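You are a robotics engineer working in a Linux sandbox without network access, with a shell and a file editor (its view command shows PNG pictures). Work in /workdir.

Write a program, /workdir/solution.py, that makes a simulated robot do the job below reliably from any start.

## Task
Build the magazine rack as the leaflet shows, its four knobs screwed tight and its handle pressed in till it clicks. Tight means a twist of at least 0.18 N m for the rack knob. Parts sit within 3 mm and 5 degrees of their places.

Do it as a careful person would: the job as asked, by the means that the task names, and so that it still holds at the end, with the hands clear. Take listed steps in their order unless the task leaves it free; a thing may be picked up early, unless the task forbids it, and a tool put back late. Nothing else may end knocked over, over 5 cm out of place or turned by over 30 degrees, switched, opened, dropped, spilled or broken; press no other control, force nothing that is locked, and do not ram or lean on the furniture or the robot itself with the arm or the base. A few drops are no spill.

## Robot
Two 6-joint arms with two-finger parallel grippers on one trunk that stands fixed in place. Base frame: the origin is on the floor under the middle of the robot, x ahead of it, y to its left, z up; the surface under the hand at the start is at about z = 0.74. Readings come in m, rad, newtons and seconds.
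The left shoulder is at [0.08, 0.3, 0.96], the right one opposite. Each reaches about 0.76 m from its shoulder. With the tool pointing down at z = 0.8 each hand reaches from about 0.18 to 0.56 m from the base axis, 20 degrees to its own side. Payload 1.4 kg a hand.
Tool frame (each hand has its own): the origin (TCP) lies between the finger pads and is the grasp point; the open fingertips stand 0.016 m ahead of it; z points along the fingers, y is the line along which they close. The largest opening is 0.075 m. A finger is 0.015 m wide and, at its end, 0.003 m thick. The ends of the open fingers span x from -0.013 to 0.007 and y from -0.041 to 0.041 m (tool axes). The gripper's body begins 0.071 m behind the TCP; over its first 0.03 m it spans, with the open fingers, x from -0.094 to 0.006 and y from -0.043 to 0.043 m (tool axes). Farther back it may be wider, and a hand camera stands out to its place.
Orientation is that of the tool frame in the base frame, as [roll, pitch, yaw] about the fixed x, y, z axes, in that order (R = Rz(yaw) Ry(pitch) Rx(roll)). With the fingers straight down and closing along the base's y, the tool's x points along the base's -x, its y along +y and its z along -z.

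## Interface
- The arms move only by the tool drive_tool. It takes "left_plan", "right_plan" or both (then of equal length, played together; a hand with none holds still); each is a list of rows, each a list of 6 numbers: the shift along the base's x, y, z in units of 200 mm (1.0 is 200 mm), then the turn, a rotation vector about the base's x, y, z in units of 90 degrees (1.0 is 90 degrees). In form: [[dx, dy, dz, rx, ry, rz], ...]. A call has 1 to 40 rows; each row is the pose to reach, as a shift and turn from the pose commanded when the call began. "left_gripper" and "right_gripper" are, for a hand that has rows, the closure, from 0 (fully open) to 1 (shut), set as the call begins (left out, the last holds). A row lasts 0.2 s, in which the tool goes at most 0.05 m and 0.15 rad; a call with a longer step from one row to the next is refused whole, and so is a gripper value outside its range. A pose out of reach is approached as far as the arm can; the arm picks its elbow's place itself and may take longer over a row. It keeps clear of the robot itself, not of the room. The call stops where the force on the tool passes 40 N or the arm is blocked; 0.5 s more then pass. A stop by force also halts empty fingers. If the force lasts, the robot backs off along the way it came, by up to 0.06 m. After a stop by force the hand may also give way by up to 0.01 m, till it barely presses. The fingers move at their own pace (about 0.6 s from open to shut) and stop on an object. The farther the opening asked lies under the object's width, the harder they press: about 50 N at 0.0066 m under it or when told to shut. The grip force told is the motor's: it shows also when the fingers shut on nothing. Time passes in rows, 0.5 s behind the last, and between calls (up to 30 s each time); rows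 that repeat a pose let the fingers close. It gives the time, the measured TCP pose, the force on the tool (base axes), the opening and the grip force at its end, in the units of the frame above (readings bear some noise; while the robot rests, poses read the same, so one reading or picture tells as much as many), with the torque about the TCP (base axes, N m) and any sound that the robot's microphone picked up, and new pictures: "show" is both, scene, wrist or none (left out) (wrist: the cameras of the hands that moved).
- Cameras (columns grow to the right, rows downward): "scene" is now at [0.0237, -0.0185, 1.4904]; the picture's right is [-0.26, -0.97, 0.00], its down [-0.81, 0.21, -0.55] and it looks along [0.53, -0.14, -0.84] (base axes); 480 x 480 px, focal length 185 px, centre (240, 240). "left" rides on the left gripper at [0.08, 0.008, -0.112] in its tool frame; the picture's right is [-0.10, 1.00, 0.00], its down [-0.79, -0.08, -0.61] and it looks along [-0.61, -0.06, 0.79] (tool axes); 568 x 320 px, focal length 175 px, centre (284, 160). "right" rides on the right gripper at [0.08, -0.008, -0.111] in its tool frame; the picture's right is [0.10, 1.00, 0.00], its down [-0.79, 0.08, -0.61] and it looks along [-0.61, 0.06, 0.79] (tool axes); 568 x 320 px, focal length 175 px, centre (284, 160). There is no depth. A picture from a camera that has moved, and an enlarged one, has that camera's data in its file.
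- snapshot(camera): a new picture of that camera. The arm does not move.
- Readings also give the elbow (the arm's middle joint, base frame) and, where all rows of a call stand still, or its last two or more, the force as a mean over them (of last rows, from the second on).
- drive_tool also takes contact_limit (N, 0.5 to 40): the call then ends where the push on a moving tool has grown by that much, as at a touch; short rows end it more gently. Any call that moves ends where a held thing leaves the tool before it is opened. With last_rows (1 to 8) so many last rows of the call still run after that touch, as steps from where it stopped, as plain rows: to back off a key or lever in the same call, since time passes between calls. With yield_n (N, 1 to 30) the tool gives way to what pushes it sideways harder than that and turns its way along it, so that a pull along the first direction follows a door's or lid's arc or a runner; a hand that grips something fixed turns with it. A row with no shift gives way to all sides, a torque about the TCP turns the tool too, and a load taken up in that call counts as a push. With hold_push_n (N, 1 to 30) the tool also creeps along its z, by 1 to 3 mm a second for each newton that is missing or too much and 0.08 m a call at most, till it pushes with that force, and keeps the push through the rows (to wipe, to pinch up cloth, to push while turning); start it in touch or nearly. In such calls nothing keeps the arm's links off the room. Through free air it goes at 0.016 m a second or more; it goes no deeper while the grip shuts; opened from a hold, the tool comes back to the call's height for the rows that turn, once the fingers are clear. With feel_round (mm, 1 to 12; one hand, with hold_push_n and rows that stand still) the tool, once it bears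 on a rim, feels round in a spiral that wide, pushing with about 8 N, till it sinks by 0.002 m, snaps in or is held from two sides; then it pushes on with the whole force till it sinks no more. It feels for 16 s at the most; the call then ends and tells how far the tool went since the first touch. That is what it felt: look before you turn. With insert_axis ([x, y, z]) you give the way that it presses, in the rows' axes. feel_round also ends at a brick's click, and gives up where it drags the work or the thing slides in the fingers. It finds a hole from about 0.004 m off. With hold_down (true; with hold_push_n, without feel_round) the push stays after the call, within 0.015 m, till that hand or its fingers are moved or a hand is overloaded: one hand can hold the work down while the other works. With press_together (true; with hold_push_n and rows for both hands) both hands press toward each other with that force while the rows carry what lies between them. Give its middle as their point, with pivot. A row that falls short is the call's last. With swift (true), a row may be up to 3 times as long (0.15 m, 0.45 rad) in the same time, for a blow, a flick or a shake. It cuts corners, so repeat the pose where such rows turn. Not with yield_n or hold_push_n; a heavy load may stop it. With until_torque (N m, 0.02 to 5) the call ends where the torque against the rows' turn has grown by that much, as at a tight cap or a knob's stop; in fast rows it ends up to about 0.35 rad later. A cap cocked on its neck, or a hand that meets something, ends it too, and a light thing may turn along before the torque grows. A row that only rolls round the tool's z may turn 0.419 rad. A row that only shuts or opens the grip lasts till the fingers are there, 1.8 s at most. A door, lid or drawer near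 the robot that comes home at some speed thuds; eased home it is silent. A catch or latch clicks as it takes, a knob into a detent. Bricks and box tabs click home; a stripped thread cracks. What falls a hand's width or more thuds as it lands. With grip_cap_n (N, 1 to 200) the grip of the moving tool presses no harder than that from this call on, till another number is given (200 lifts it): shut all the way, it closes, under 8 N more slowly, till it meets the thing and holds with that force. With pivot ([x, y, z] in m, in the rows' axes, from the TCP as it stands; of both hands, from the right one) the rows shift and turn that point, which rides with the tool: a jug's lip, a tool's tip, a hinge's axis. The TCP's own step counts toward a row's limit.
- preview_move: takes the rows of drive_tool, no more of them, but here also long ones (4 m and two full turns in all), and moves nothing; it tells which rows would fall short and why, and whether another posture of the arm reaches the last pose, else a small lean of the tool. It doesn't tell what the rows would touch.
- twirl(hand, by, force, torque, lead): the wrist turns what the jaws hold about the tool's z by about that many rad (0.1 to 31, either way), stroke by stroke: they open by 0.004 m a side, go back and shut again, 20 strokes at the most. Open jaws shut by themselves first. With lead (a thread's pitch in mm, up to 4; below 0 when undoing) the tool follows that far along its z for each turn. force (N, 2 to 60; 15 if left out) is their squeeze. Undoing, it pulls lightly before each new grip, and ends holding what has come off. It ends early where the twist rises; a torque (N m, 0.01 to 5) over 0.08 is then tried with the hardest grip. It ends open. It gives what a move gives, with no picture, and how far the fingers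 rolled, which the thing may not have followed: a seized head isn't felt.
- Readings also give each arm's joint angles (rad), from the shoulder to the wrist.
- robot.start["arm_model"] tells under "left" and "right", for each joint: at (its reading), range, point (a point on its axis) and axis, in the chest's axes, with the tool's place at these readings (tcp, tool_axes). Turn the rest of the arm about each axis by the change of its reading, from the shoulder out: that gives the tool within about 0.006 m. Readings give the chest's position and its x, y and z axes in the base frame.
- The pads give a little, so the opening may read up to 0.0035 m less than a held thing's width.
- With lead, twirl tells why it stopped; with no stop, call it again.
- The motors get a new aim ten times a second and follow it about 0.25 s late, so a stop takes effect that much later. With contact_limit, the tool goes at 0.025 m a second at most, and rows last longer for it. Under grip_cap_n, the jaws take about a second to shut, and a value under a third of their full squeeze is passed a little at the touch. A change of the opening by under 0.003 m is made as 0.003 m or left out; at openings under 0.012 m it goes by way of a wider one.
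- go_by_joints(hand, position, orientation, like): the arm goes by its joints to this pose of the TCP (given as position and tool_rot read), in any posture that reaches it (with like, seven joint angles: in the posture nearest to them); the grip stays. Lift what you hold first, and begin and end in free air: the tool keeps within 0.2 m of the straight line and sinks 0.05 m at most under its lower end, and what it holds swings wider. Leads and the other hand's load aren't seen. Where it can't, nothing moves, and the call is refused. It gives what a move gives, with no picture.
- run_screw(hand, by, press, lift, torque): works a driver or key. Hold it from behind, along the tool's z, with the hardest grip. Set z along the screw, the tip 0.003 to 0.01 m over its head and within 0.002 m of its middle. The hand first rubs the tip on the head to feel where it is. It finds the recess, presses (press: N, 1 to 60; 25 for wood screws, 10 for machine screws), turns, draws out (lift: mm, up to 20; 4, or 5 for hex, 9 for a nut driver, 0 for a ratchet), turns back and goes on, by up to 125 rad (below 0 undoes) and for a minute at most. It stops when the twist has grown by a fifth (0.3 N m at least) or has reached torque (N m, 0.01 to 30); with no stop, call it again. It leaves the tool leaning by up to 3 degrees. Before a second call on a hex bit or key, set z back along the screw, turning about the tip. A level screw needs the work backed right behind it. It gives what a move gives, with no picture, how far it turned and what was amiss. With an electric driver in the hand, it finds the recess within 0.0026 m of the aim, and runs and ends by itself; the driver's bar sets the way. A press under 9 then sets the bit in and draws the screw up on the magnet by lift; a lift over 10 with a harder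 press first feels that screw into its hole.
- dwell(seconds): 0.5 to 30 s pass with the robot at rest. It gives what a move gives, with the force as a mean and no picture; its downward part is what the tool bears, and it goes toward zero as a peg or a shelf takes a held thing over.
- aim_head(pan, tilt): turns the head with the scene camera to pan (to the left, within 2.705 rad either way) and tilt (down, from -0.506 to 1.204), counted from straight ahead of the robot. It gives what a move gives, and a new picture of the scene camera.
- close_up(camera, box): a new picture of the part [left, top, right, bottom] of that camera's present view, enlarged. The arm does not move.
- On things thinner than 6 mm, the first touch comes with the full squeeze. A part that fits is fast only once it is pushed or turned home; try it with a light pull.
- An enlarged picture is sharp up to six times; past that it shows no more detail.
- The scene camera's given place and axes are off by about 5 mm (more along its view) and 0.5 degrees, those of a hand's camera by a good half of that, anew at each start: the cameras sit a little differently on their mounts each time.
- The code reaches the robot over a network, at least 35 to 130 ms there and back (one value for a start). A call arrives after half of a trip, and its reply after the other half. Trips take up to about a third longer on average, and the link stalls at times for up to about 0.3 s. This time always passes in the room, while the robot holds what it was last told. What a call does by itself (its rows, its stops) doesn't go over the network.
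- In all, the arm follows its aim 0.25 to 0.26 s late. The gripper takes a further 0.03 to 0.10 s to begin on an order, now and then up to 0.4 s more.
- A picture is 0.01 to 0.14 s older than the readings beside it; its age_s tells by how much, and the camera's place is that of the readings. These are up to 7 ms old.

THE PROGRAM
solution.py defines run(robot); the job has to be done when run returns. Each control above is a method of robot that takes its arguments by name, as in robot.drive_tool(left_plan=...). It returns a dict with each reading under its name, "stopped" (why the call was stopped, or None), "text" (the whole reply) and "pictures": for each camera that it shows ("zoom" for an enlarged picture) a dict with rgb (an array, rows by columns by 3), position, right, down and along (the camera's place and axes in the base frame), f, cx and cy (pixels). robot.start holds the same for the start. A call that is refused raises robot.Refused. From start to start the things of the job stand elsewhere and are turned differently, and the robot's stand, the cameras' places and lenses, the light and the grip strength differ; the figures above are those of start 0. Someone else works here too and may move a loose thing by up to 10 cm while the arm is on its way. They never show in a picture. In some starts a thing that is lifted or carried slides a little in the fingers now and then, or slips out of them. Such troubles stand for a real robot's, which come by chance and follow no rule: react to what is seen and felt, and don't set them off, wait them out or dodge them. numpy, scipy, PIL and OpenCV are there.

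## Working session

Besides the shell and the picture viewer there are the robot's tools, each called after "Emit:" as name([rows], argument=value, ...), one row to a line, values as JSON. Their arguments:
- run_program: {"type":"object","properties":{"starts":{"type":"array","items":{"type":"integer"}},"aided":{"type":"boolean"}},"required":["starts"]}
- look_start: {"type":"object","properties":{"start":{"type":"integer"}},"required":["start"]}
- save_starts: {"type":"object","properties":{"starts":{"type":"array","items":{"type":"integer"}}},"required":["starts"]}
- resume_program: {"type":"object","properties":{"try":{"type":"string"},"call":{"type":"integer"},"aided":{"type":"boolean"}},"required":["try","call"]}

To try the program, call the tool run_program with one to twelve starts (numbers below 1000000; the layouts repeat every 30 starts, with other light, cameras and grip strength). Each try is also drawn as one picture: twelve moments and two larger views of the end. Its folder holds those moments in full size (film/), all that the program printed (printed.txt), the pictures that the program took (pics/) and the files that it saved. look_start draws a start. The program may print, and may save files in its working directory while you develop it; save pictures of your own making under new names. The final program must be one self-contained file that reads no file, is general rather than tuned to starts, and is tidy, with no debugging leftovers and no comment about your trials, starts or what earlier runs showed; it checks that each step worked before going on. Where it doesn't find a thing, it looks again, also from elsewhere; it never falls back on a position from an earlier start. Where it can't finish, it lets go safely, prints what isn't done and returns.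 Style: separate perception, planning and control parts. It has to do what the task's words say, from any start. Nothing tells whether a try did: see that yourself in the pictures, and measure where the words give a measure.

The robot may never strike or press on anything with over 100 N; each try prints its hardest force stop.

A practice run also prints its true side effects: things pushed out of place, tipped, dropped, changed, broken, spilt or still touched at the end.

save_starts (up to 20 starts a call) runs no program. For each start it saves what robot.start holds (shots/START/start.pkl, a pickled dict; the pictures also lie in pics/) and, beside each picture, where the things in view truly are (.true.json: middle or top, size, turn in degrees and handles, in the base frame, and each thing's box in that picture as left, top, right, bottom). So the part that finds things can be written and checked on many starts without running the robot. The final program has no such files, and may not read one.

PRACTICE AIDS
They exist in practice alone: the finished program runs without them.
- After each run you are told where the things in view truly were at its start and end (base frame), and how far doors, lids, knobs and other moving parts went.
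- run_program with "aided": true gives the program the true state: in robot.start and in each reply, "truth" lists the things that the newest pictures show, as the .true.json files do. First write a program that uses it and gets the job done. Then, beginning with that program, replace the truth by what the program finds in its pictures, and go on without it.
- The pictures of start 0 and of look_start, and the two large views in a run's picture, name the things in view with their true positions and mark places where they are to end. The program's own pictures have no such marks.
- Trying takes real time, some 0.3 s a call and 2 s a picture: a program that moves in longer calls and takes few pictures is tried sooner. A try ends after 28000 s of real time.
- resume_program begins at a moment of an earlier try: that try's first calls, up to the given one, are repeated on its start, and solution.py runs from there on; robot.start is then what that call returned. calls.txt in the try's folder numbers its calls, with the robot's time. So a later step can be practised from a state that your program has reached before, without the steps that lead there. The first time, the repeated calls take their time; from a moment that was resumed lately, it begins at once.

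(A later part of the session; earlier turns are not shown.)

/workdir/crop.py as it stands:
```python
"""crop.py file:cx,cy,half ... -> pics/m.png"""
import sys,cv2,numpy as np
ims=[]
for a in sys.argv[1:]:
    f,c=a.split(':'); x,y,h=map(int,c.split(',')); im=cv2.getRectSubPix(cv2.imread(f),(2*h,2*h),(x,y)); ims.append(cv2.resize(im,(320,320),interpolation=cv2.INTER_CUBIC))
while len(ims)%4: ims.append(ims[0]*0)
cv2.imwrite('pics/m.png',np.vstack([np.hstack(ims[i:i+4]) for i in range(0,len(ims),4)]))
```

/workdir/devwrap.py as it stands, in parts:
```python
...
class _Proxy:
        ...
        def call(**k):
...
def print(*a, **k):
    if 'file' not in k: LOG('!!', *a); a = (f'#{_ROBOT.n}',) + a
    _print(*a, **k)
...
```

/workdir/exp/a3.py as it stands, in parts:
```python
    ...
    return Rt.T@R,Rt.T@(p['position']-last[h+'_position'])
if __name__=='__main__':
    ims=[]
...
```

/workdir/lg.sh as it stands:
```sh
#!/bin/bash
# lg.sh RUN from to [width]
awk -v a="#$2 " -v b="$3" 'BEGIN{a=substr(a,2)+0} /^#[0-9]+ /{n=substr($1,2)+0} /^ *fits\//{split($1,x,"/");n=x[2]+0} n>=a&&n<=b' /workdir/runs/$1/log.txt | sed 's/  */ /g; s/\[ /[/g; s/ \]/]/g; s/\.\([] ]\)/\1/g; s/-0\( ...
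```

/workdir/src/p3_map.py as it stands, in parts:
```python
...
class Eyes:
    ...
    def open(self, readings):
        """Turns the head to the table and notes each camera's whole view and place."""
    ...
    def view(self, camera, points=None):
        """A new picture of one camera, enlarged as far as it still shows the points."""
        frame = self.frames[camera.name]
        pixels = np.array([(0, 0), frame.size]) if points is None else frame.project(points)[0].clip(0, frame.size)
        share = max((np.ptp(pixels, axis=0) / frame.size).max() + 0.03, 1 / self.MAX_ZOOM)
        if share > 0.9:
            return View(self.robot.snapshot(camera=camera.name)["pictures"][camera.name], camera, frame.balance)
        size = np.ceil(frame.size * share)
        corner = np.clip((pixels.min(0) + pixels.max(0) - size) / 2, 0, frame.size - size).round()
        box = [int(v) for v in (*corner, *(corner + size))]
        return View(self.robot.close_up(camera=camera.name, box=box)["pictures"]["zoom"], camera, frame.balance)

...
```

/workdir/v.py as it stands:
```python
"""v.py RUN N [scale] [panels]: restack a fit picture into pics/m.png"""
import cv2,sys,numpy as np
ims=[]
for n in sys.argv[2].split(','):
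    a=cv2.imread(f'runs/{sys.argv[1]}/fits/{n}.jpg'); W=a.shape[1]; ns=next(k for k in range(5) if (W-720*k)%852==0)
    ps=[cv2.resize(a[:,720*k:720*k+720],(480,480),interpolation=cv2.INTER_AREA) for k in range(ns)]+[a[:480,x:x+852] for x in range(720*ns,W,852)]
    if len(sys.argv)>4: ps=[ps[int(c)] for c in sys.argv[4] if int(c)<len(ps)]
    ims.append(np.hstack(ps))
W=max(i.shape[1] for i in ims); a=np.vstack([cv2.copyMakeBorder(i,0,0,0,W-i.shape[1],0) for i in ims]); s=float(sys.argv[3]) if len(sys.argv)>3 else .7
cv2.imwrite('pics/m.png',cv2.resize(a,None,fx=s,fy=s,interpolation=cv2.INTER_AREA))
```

View /workdir/pics/m.png

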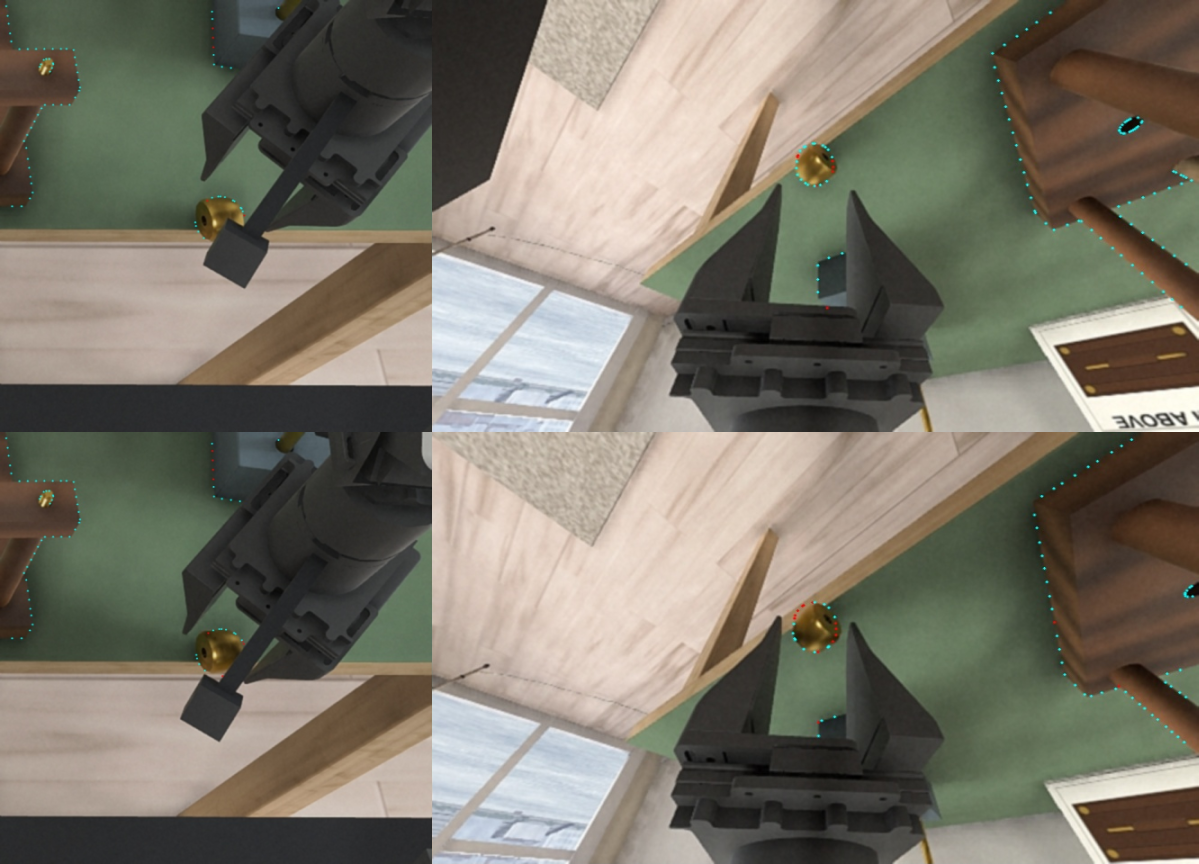

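```bash
cd /workdir && ls runs/021_start16/pics | grep png | tr '\n' ' ' | sed 's/.png//g; s/_zoom/z/g; s/_left/l/g; s/_right/r/g' | cut -c1-2200; grep -v -E "drive_tool" runs/021_start16/calls.txt | head -12
```

```text
000l 000r 000_scene 001_scene 006z 007z 008z 009z 011z 012z 013z 015z 016z 017z 018z 019z 020z 021z 022z 023z 026z 027l 032z 033r 039z 040r 042z 043r 050r 052r 057z 058r 064z 065l 067z 068l 073z 074r 077z 078r 094z 095z 096z 100z 101l 105z 106l 112r 114z 115z 116z 117l 119z 120z 121z 122l 125z 126z 127z 128l 132z 133z 134l 137z 138l 141z 142l 148z 149z 150z 151l 154z 155z 156z 157l 159z 160z 161z 162l 167z 168z 169l 171z 172l 175z 176l 182z 183z 184z 185l 187z 188z 189z 190l 193z 194z 195z 196l 200z 201z 202l 204z 205l 209z 210l 215z 216z 217z 218l 220z 221z 222z 223l 226z 227z 228z 229l 233z 234z 235l 237z 238l 240z 241l 247z 248z 249z 250l 253z 254z 255z 256l 259z 260z 261z 262l 266z 267z 268l 270z 271l 274z 276l 281z 282z 283z 284l 286z 287z 288z 289l 292z 293z 294z 295l 299z 300z 301l 303z 304l 307z 308l 315z 316z 317z 318l 320z 321z 322z 323l 325z 326z 327z 328l 333z 334z 335l 337z 338l 341z 342l 348z 349z 350z 351l 354z 355z 356z 357l 359z 360z 361z 362l 366z 367z 368l 372z 373r 376z 377r 382l 384z 385z 386r 392z 393z 394r 396z 397z 398r 400z 401z 402r 406z 407z 408r 410z 411r 415z 416r 421z 422z 423r 426z 427z 428r 430z 431z 432r 434z 435z 436r 441z 442z 443r 445z 446r 449z 450r 458z 459z 460z 463z 464r 466z 467r 472z 473z 474z 479z 480r 483z 484r 489r 491r 494l 496z 497z 498z 499r 501z 502z 503z 504r 506z 507z 508z 509r 515r 518r 522r 525r 528r 531r 535r 538r 541r 544r 547r 557r 568r 582z 583r 587z 588r 593r 595r 597l 599z 600z 601z 602r 604z 605z 606z 607r 609z 610z 611z 612r 616z 617z 618z 619r 621z 622z 623z 624r 630r 633r 636r 639r 643r 646r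 649r 652r 655r 658r 662r 665r 668r 683z 684l 686z 687l 692l 694l 696r 698z 699z 700z 701l 705z 706z 707z 708l 710z 711z 712z 713l 715z 716z 717z 718l 725l 728l 731l 734l 737l 740l 744l 747l 750l 753l 761l 770l 778l 794z 795z 796z 797z 798z 799z 800z 801z 802z 803z 804_scene 
1 1.2 s aim_head
5 7.9 s close_up
6 8.0 s close_up
7 10.6 s close_up
8 12.9 s close_up
9 14.8 s close_up
10 17.3 s close_up
11 20.2 s close_up
12 20.4 s close_up
13 20.6 s close_up
14 20.7 s close_up
15 20.8 s close_up
```

```bash
cd /workdir && cat > pic.py <<'E'
"""pic.py RUN call... -> files of the pictures taken by those calls"""
import sys,glob,os
def pic(run,call):
    calls=[int(w[0]) for w in map(str.split,open(f'/workdir/runs/{run}/calls.txt')) if w and w[0].isdigit() and w[3] in('close_up','snapshot','aim_head')]
    files=sorted(glob.glob(f'/workdir/runs/{run}/pics/*.png'),key=lambda f:int(os.path.basename(f).split('_')[0]))
    return files[calls.index(call)-len(calls)]
if __name__=='__main__': print(*[pic(sys.argv[1],int(c)) for c in sys.argv[2:]])
E
set -- $(./py pic.py 021_start16 420 406 455 456); echo $@; ./py crop.py $1:240,240,50 $2:240,240,50 $3:284,160,120 $4:284,160,150
```

```text
/workdir/runs/021_start16/pics/460_zoom.png /workdir/runs/021_start16/pics/445_zoom.png /workdir/runs/021_start16/pics/497_zoom.png /workdir/runs/021_start16/pics/498_zoom.png
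```

View /workdir/pics/m.png

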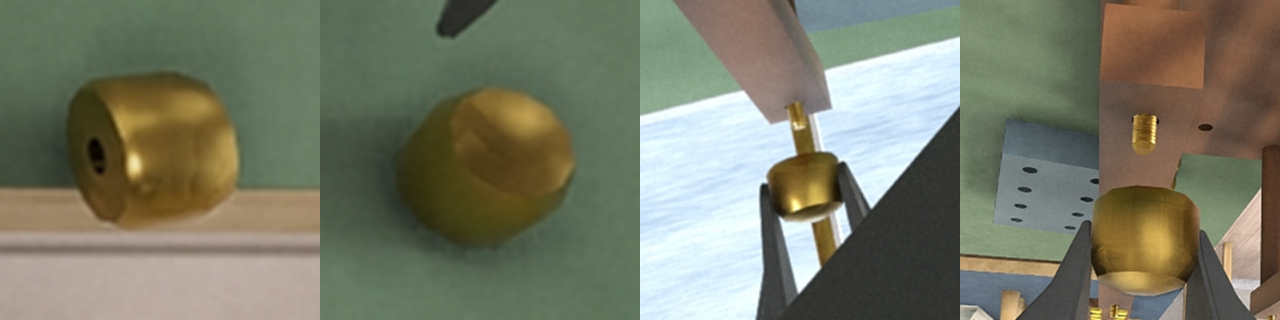

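```bash
cd /workdir && for f in runs/0{17,19,21}*/log.txt; do grep -n "slipped out" $f | while IFS=: read n rest; do echo "== $f"; head -$n $f | grep "^#" | tail -3 | sed 's/  */ /g; s/T\[[^]]*\]//; s/F\[[^]]*\]//; s/; the commanded.*one//' | cut -c1-190; tail -n +$n $f | grep -m1 "gripper': 1.0" | sed 's/  */ /g; s/.*p\[/   regrip at [/; s/F.*w/ w/' | cut -c1-80; done; done
```

```text
== runs/017_start6/log.txt
#41 63s {'right_gripper': 1.0} R 3r [0. 0. 0. 0. 0. 0.] p[283.5 180.6 764.6]   w25.7 g55 
#42 64s R 4r [-0.4 -0.6 39.7 -0. 0. 0. ] p[281.7 180.7 799.6]   w26.4 g0 
#43 71s R 24r [ 180.3 -478.8 238.2 5.3 -9. -59.7] p[282.6 182.3 806.8]   w0.0 g40 STOP row 1 (right hand): the held thing left the tool 
   regrip at [298.1 170.5 765.2]  w25.4 g55 
== runs/019_start11/log.txt
#40 63s {'right_gripper': 1.0} R 3r [0. 0. 0. 0. 0. 0.] p[464.6 147.8 758.2]   w25.4 g54 
#41 64s R 4r [ 0.2 0.9 39.9 0. -0. 0.1] p[464.6 146.9 791.7]   w25.4 g54 
#42 67s R 9r [-85.9 56.7 -13.4 0.3 -1. -15.2] p[378. 207.1 786.4]   w0.0 g40 STOP row 9 (right hand): the held thing left the tool 
   regrip at [317.4 -74.4 761.6]  w25.7 g54 
== runs/019_start12/log.txt
#59 88s {'left_gripper': 1.0} L 3r [0. 0. 0. 0. 0. 0.] p[393. 44.7 759.8]   w25.6 g50 
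#60 90s L 4r [-0.1 0.2 39.4 -0.1 -0. 0. ] p[393.2 44.8 796.5]   w26.5 g0 
#61 93s L 24r [ -3.3 288.4 -19.4 0. -0.9 104.7] p[392.4 45.4 805.6]   w0.0 g37 STOP row 1 (left hand): the held thing left the tool 
   regrip at [407.8 39.8 761. ]  w25.5 g50 
== runs/019_start12/log.txt
#668 848s {'left_gripper': 1.0} L 3r [0. 0. 0. 0. 0. 0.] p[345.9 226.9 760.1]   w25.8 g50 
#669 850s L 4r [ 0. -0.1 40. -0.1 0.1 0. ] p[346. 226.5 797.5]   w25.8 g50 
#670 852s L 11r [ 77.7 -145. 137.4 0.8 -1.1 29.8] p[352.8 224.1 909.2]   w0.0 g38 STOP row 4 (left hand): the held thing left the tool 
   regrip at [355.6 219.3 760.3]  w26.0 g49 
== runs/019_start4/log.txt
#395 461s R 5r [ 0.3 0.3 49.8 -0. -0.1 -0. ] p[ 562.1 -240.8 803.3]   w23.4 g51 
#396 466s L 22r [ 376.4 -154.4 8.2 28.9 -37.2 -132.4] p[ 582. 342.8 1047.8]   w27.7 g0 
#398 469s R 18r [-74. 295. 131. 0.3 0.8 88.2] p[ 581.8 -150.2 864.6]   w0.0 g40 STOP row 4 (right hand): the held thing left the tool 
== runs/021_start16/log.txt
#413 440s {'right_gripper': 1.0} R 3r [0. 0. 0. 0. 0. 0.] p[ 357.5 -428.9 760.4]   w25.8 g54 
#414 442s R 4r [-0. -0. 40. -0.1 -0. -0. ] p[ 357.3 -429.1 797.6]   w25.8 g54 
#415 446s R 24r [ 60.4 279.9 167. -1.6 0.8 135.6] p[ 320.9 -383. 931.9]   w0.0 g42 STOP row 7 (right hand): the held thing left the tool 
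   regrip at [ 286. -307.8 760.9]  w29.6 g54 
== runs/021_start6/log.txt
#478 493s R 2r [ 0.2 -0. -5.5 -0.2 0.1 0. ] p[ 318.6 -297. 759.7]   w39.6 g0 
#479 495s {'right_gripper': 1.0} R 3r [0. 0. 0. 0. 0. 0.] p[ 319.2 -297.8 759.7]   w25.7 g55 
#480 496s R 4r [ 0.3 -0.4 39.9 0. -0. -0.1] p[ 318.9 -297.2 797.8]   w0.0 g42 STOP row 4 (right hand): the held thing left the tool 
   regrip at [ 318.9 -321.4 757.3]  w26.1 g55 
== runs/021_start6/log.txt
#793 1004s {'left_gripper': 1.0} L 3r [0. 0. 0. 0. 0. 0.] p[283. 346.7 759.2]   w25.7 g55 
#794 1005s L 4r [-0.2 -0.2 40.1 0. -0. -0.1] p[282.9 345.5 797.2]   w25.7 g55 
#795 1007s L 12r [ -11.4 -194.7 138.2 -1.1 0.2 13.7] p[286.1 344.1 902.3]   w0.0 g39 STOP row 4 (left hand): the held thing left the tool 
   regrip at [288.2 372.8 758.1]  w25.7 g55 
```

```bash
cd /workdir && ./lg.sh 021_start30 455 520 170 | grep -v fits | grep -v "truth base" | sed 's/T\[[^]]*\]//' | head -60
```

```text
#456 464s R 2r [-0.6 -1.6 1.2 -0.2 0 -0.1] p[470.6 -350.1 808.8] F[0.3 -0.2 0.6]  w39.7 g0 
#457 466s R 5r [-0.6 -0.7 -45.1 -0.1 0 0] p[469.6 -350.9 765.3] F[-0.3 0.2 0.7]  w39.7 g0 
#460 467s R 2r [-0.1 -0.7 -6 0.1 0.1 0.1] p[469.8 -351.6 759.1] F[0.4 0.6 1.9]  w39.7 g0 
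#461 469s {right_gripper: 1.0} R 3r [0 0 0 0 0 0] p[468.6 -352.2 757.8] F[5.3 -0.8 -0.3]  w23.5 g50 
#462 470s R 5r [-0.5 -0.2 49.5 -0.1 0 0] p[469.9 -352 803.3] F[0.8 -0.2 -3.9]  w23.5 g50 
#463 475s L 20r [289 -260.4 -16.7 15.1 -18.6 -129.8] p[490.7 239.5 1023.8] F[-5.7 -0.2 -3.4]  w27.5 g0 
#465 481s R 20r [-193.7 295.4 132.1 0.3 1.2 87.7] p[275.8 -56.6 939] F[1.2 0.1 0.9]  w23.5 g51 
#472 484s R 3r [-0.7 10.7 -6.8 0.9 0.5 0.3] p[275.6 -46.2 930.8] F[-3.3 -4.7 -2.7]  w23.5 g50 
#473 485s R 2r [-0.3 0.1 0.3 0 0.1 -0.2] p[275.6 -45.5 931.4] F[-2.8 -2.4 -2.2]  w23.5 g50 
#474 486s R 2r [-0.3 -0.2 0.1 0 0.1 -0.2] p[275.7 -45.4 931.4] F[-2.4 -3.8 -1.6]  w23.5 g50 
#475 486s R 2r [-0.3 -0.3 0.1 0 0.1 -0.2] p[275.1 -45.5 931.1] F[2.1 2.3 0.4]  w23.5 g50 
 offsets [0.7 -9.1 32.1 -0.2 -9 32.2] 0.1
 truth rail at [271 -96 919] err [6.5 42.3 0.1] yaw 88.2/88.0 tilt 0.1/0
#482 489s R 2r [0.1 9.3 0.9 0.1 -0.1 -0.1] p[275.5 -36.3 932.5] F[1.4 2.5 0.8]  w23.5 g50 
 offsets [-0.3 -15 32.6 1.6 -15.1 34.1] 0.6
 truth rail at [271 -87 920] err [6.8 27.3 0.3] yaw 87.7/87.0 tilt 0.6/0
#489 492s R 3r [-0.3 15.2 -0.4 -0.3 0.5 0.3] p[275.5 -21.2 932.3] F[-2.6 -5 -3.3]  w23.5 g50 
#490 492s R 2r [-0.2 0 -0.2 -0.1 0.1 0.1] p[275 -21.4 932.3] F[-0.5 -0.9 -1.5]  w23.5 g50 
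 offsets [-0.1 -0.3 32.6 0.6 -0.3 33.4] 0.2
 truth rail at [271 -72 920] err [6.4 27.1 0] yaw 87.9/87.0 tilt 0.2/0
#494 494s {contact_limit: 15} R 3r [-0.3 0.7 -9.6 0 0.1 0] p[273.3 -23.6 925] F[0.6 1.1 3.2]  w23.5 g50 
 offsets [-1.7 -4.1 28.8 -1.5 -4.2 23.9] 1.1
 truth rail at [269 -75 914] err [6.6 26.4 -0.7] yaw 88.0/87.0 tilt 1.1/1
#498 496s R 2r [-1.2 -3.5 15.2 -0.6 0.1 -0.2] p[273.7 -26.3 936.7] F[3.2 6.1 -0.6]  w23.5 g50 
#499 497s R 2r [1.5 5 -5.4 1.2 -0.2 0.1] p[274.7 -21.5 933.8] F[-1.1 -0.4 -0.2]  w23.5 g50 
#500 498s R 2r [0.2 0.6 -0.9 0.1 0 0.1] p[274.7 -20.4 932.7] F[0.8 0.9 0.4]  w23.5 g50 
 offsets [-0.2 0.7 33.1 -0.6 0.7 33.9] 0.2
 truth rail at [270 -71 921] err [6.8 27.1 -0.5] yaw 88.1/87.0 tilt 0.2/0
#504 499s {contact_limit: 15} R 3r [0.6 -0.5 -9.5 -0.1 0 -0.2] p[274 -22.8 923.8] F[1 1.3 2.2]  w23.5 g50 
 offsets [-1.4 -2.7 29.2 -1.8 -2.8 22.8] 1.4
 truth rail at [269 -74 913] err [6.5 26.9 0] yaw 88.1/88.0 tilt 1.4/2
#508 501s R 2r [-1.2 -1.9 15.4 -0.4 0.2 0] p[274.1 -22.1 935.9] F[0.4 0.1 -4.1]  w23.5 g50 
#509 502s R 2r [1.8 2.1 -5.4 1.4 -0.1 -0.2] p[275 -20.8 931.7] F[0.4 1.9 -0.6]  w23.5 g49 
#510 503s R 2r [0.4 0.2 -0.1 0.2 0 0] p[275 -20.6 931.8] F[-1.2 -0.7 -2.2]  w23.5 g50 
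#511 504s R 2r [0.4 0.1 -0.1 0.2 0 0] p[276.2 -20.1 931.5] F[2.4 3.7 -0.6]  w23.5 g50 
 offsets [0.1 1 31.4 0.2 1 32.5] 0.2
 truth rail at [271 -70 919] err [6.4 26.3 -0.1] yaw 88.0/87.0 tilt 0.2/1
#515 505s {contact_limit: 15} R 3r [0.3 -0.6 -8.5 -0.2 0 -0.1] p[275.5 -22.3 925] F[0.3 3.2 2.9]  w23.5 g50 
 offsets [-0.5 -1.6 28.2 -1 -1.7 24.6] 0.8
 truth rail at [270 -73 914] err [6.4 26.8 -0.6] yaw 88.1/87.0 tilt 0.8/1
#519 507s R 2r [-0.9 -1.5 14.1 -0.2 0.1 0] p[275.7 -21.2 935.7] F[-0.4 0.2 -2.1]  w23.5 g50 
#520 508s R 2r [0.7 2.2 -4.7 0.7 -0.1 -0.2] p[275.9 -19.8 933] F[0.3 2.2 0.6]  w23.5 g50 
```

```bash
cd /workdir && ./lg.sh 021_start30 440 459 220 | grep fits; ./lg.sh 021_start30 579 600 200 | grep -E "fits|rail"; ./py v.py 021_start30 449,450,451,455 0.6 0
```

```text
 fits/442 0.3s [(264, 280), (163, 166)] right hand[-1.7 1.2 -0.8 -0.3 -0.4 0.1](0, 0) rail[0 0 0 0 0 0](152, 153)
 fits/446 0.2s [(148, 264), (109, 163)] right hand[-1.4 0 -2.9 0 -0.4 0.1](0, 0) rail[0 0 0 0 0 0](0, 140)
 fits/451 0.3s [(203, 234), (399, 491)] base[-0.2 0 0 0 0 0](310, 362) handle stand[1 -0.8 0 0 0 0.1](192, 213) spindle tray[-0.5 0 0 0 0 0](29, 31) rail[0 0 0 0 0 0](0, 45)
 fits/452 0.1s [(68, 118)] rail[0 27.6 0 0 0 -0.9](68, 118)
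 fits/455 0.4s [(211, 271), (157, 180)] right hand[-0.5 1.3 1.4 -0.1 0 -0.2](0, 0) rail[0 0 0 0 0 0](96, 148)
 fits/459 0.2s [(194, 244), (140, 157)] right hand[-0.7 0.9 -0.4 0 -0.1 0](0, 0) rail[0 0 0 0 0 0](91, 125)
!! Trouble while trying to set a rail: the rail does not go in.
 fits/583 0.3s [(142, 156), (246, 354)] base[-0.1 0.1 0 0 0 0](222, 243) handle stand[0.3 -0.6 0 0 0 0.1](94, 171) spindle tray[-0.6 -0.1 0 0 0 0](20, 22) knob[0 0 0 0 0 0](0, 0)
 fits/584 0.1s [(126, 226)] handle stand[0 0 0 0 0 0](126, 226)
 fits/586 0.1s [(288, 339)] left hand[-0.6 -0.2 -0.3 0 -0.1 -0.1](0, 0)
 fits/590 0.5s [(230, 253), (370, 411), (149, 167)] left hand[-0.5 0.3 -0.5 -0.1 -0.1 0.1](0, 0) right hand[0.1 0.2 1.1 0 0.2 0](105, 121) base[-0.1 -0.1 0 0 0 0](516, 573) rail[0.1 0.1 -0.2 0 0 0](10
 fits/597 0.5s [(188, 212), (337, 386), (155, 172)] left hand[-0.2 0 0 0 0 0](0, 0) right hand[0.2 0.3 1 0 0.2 -0.1](104, 121) base[0 0 0 0 0 0](471, 529) rail[0 0 -0.1 0 -0.1 0](104, 121)
 truth rail at [271 -50 919] err [5.7 6.2 -0.2] yaw 87.9/87.0 tilt 0.0/0[ WARN:0@0.008] global loadsave.cpp:275 findDecoder imread_('runs/021_start30/fits/449.jpg'): can't open/read file: check file path/integrity
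Traceback (most recent call last):
  File "/workdir/v.py", line 5, in <module>
    a=cv2.imread(f'runs/{sys.argv[1]}/fits/{n}.jpg'); W=a.shape[1]; ns=next(k for k in range(5) if (W-720*k)%852==0)
                                                        ^^^^^^^
AttributeError: 'NoneType' object has no attribute 'shape'
```

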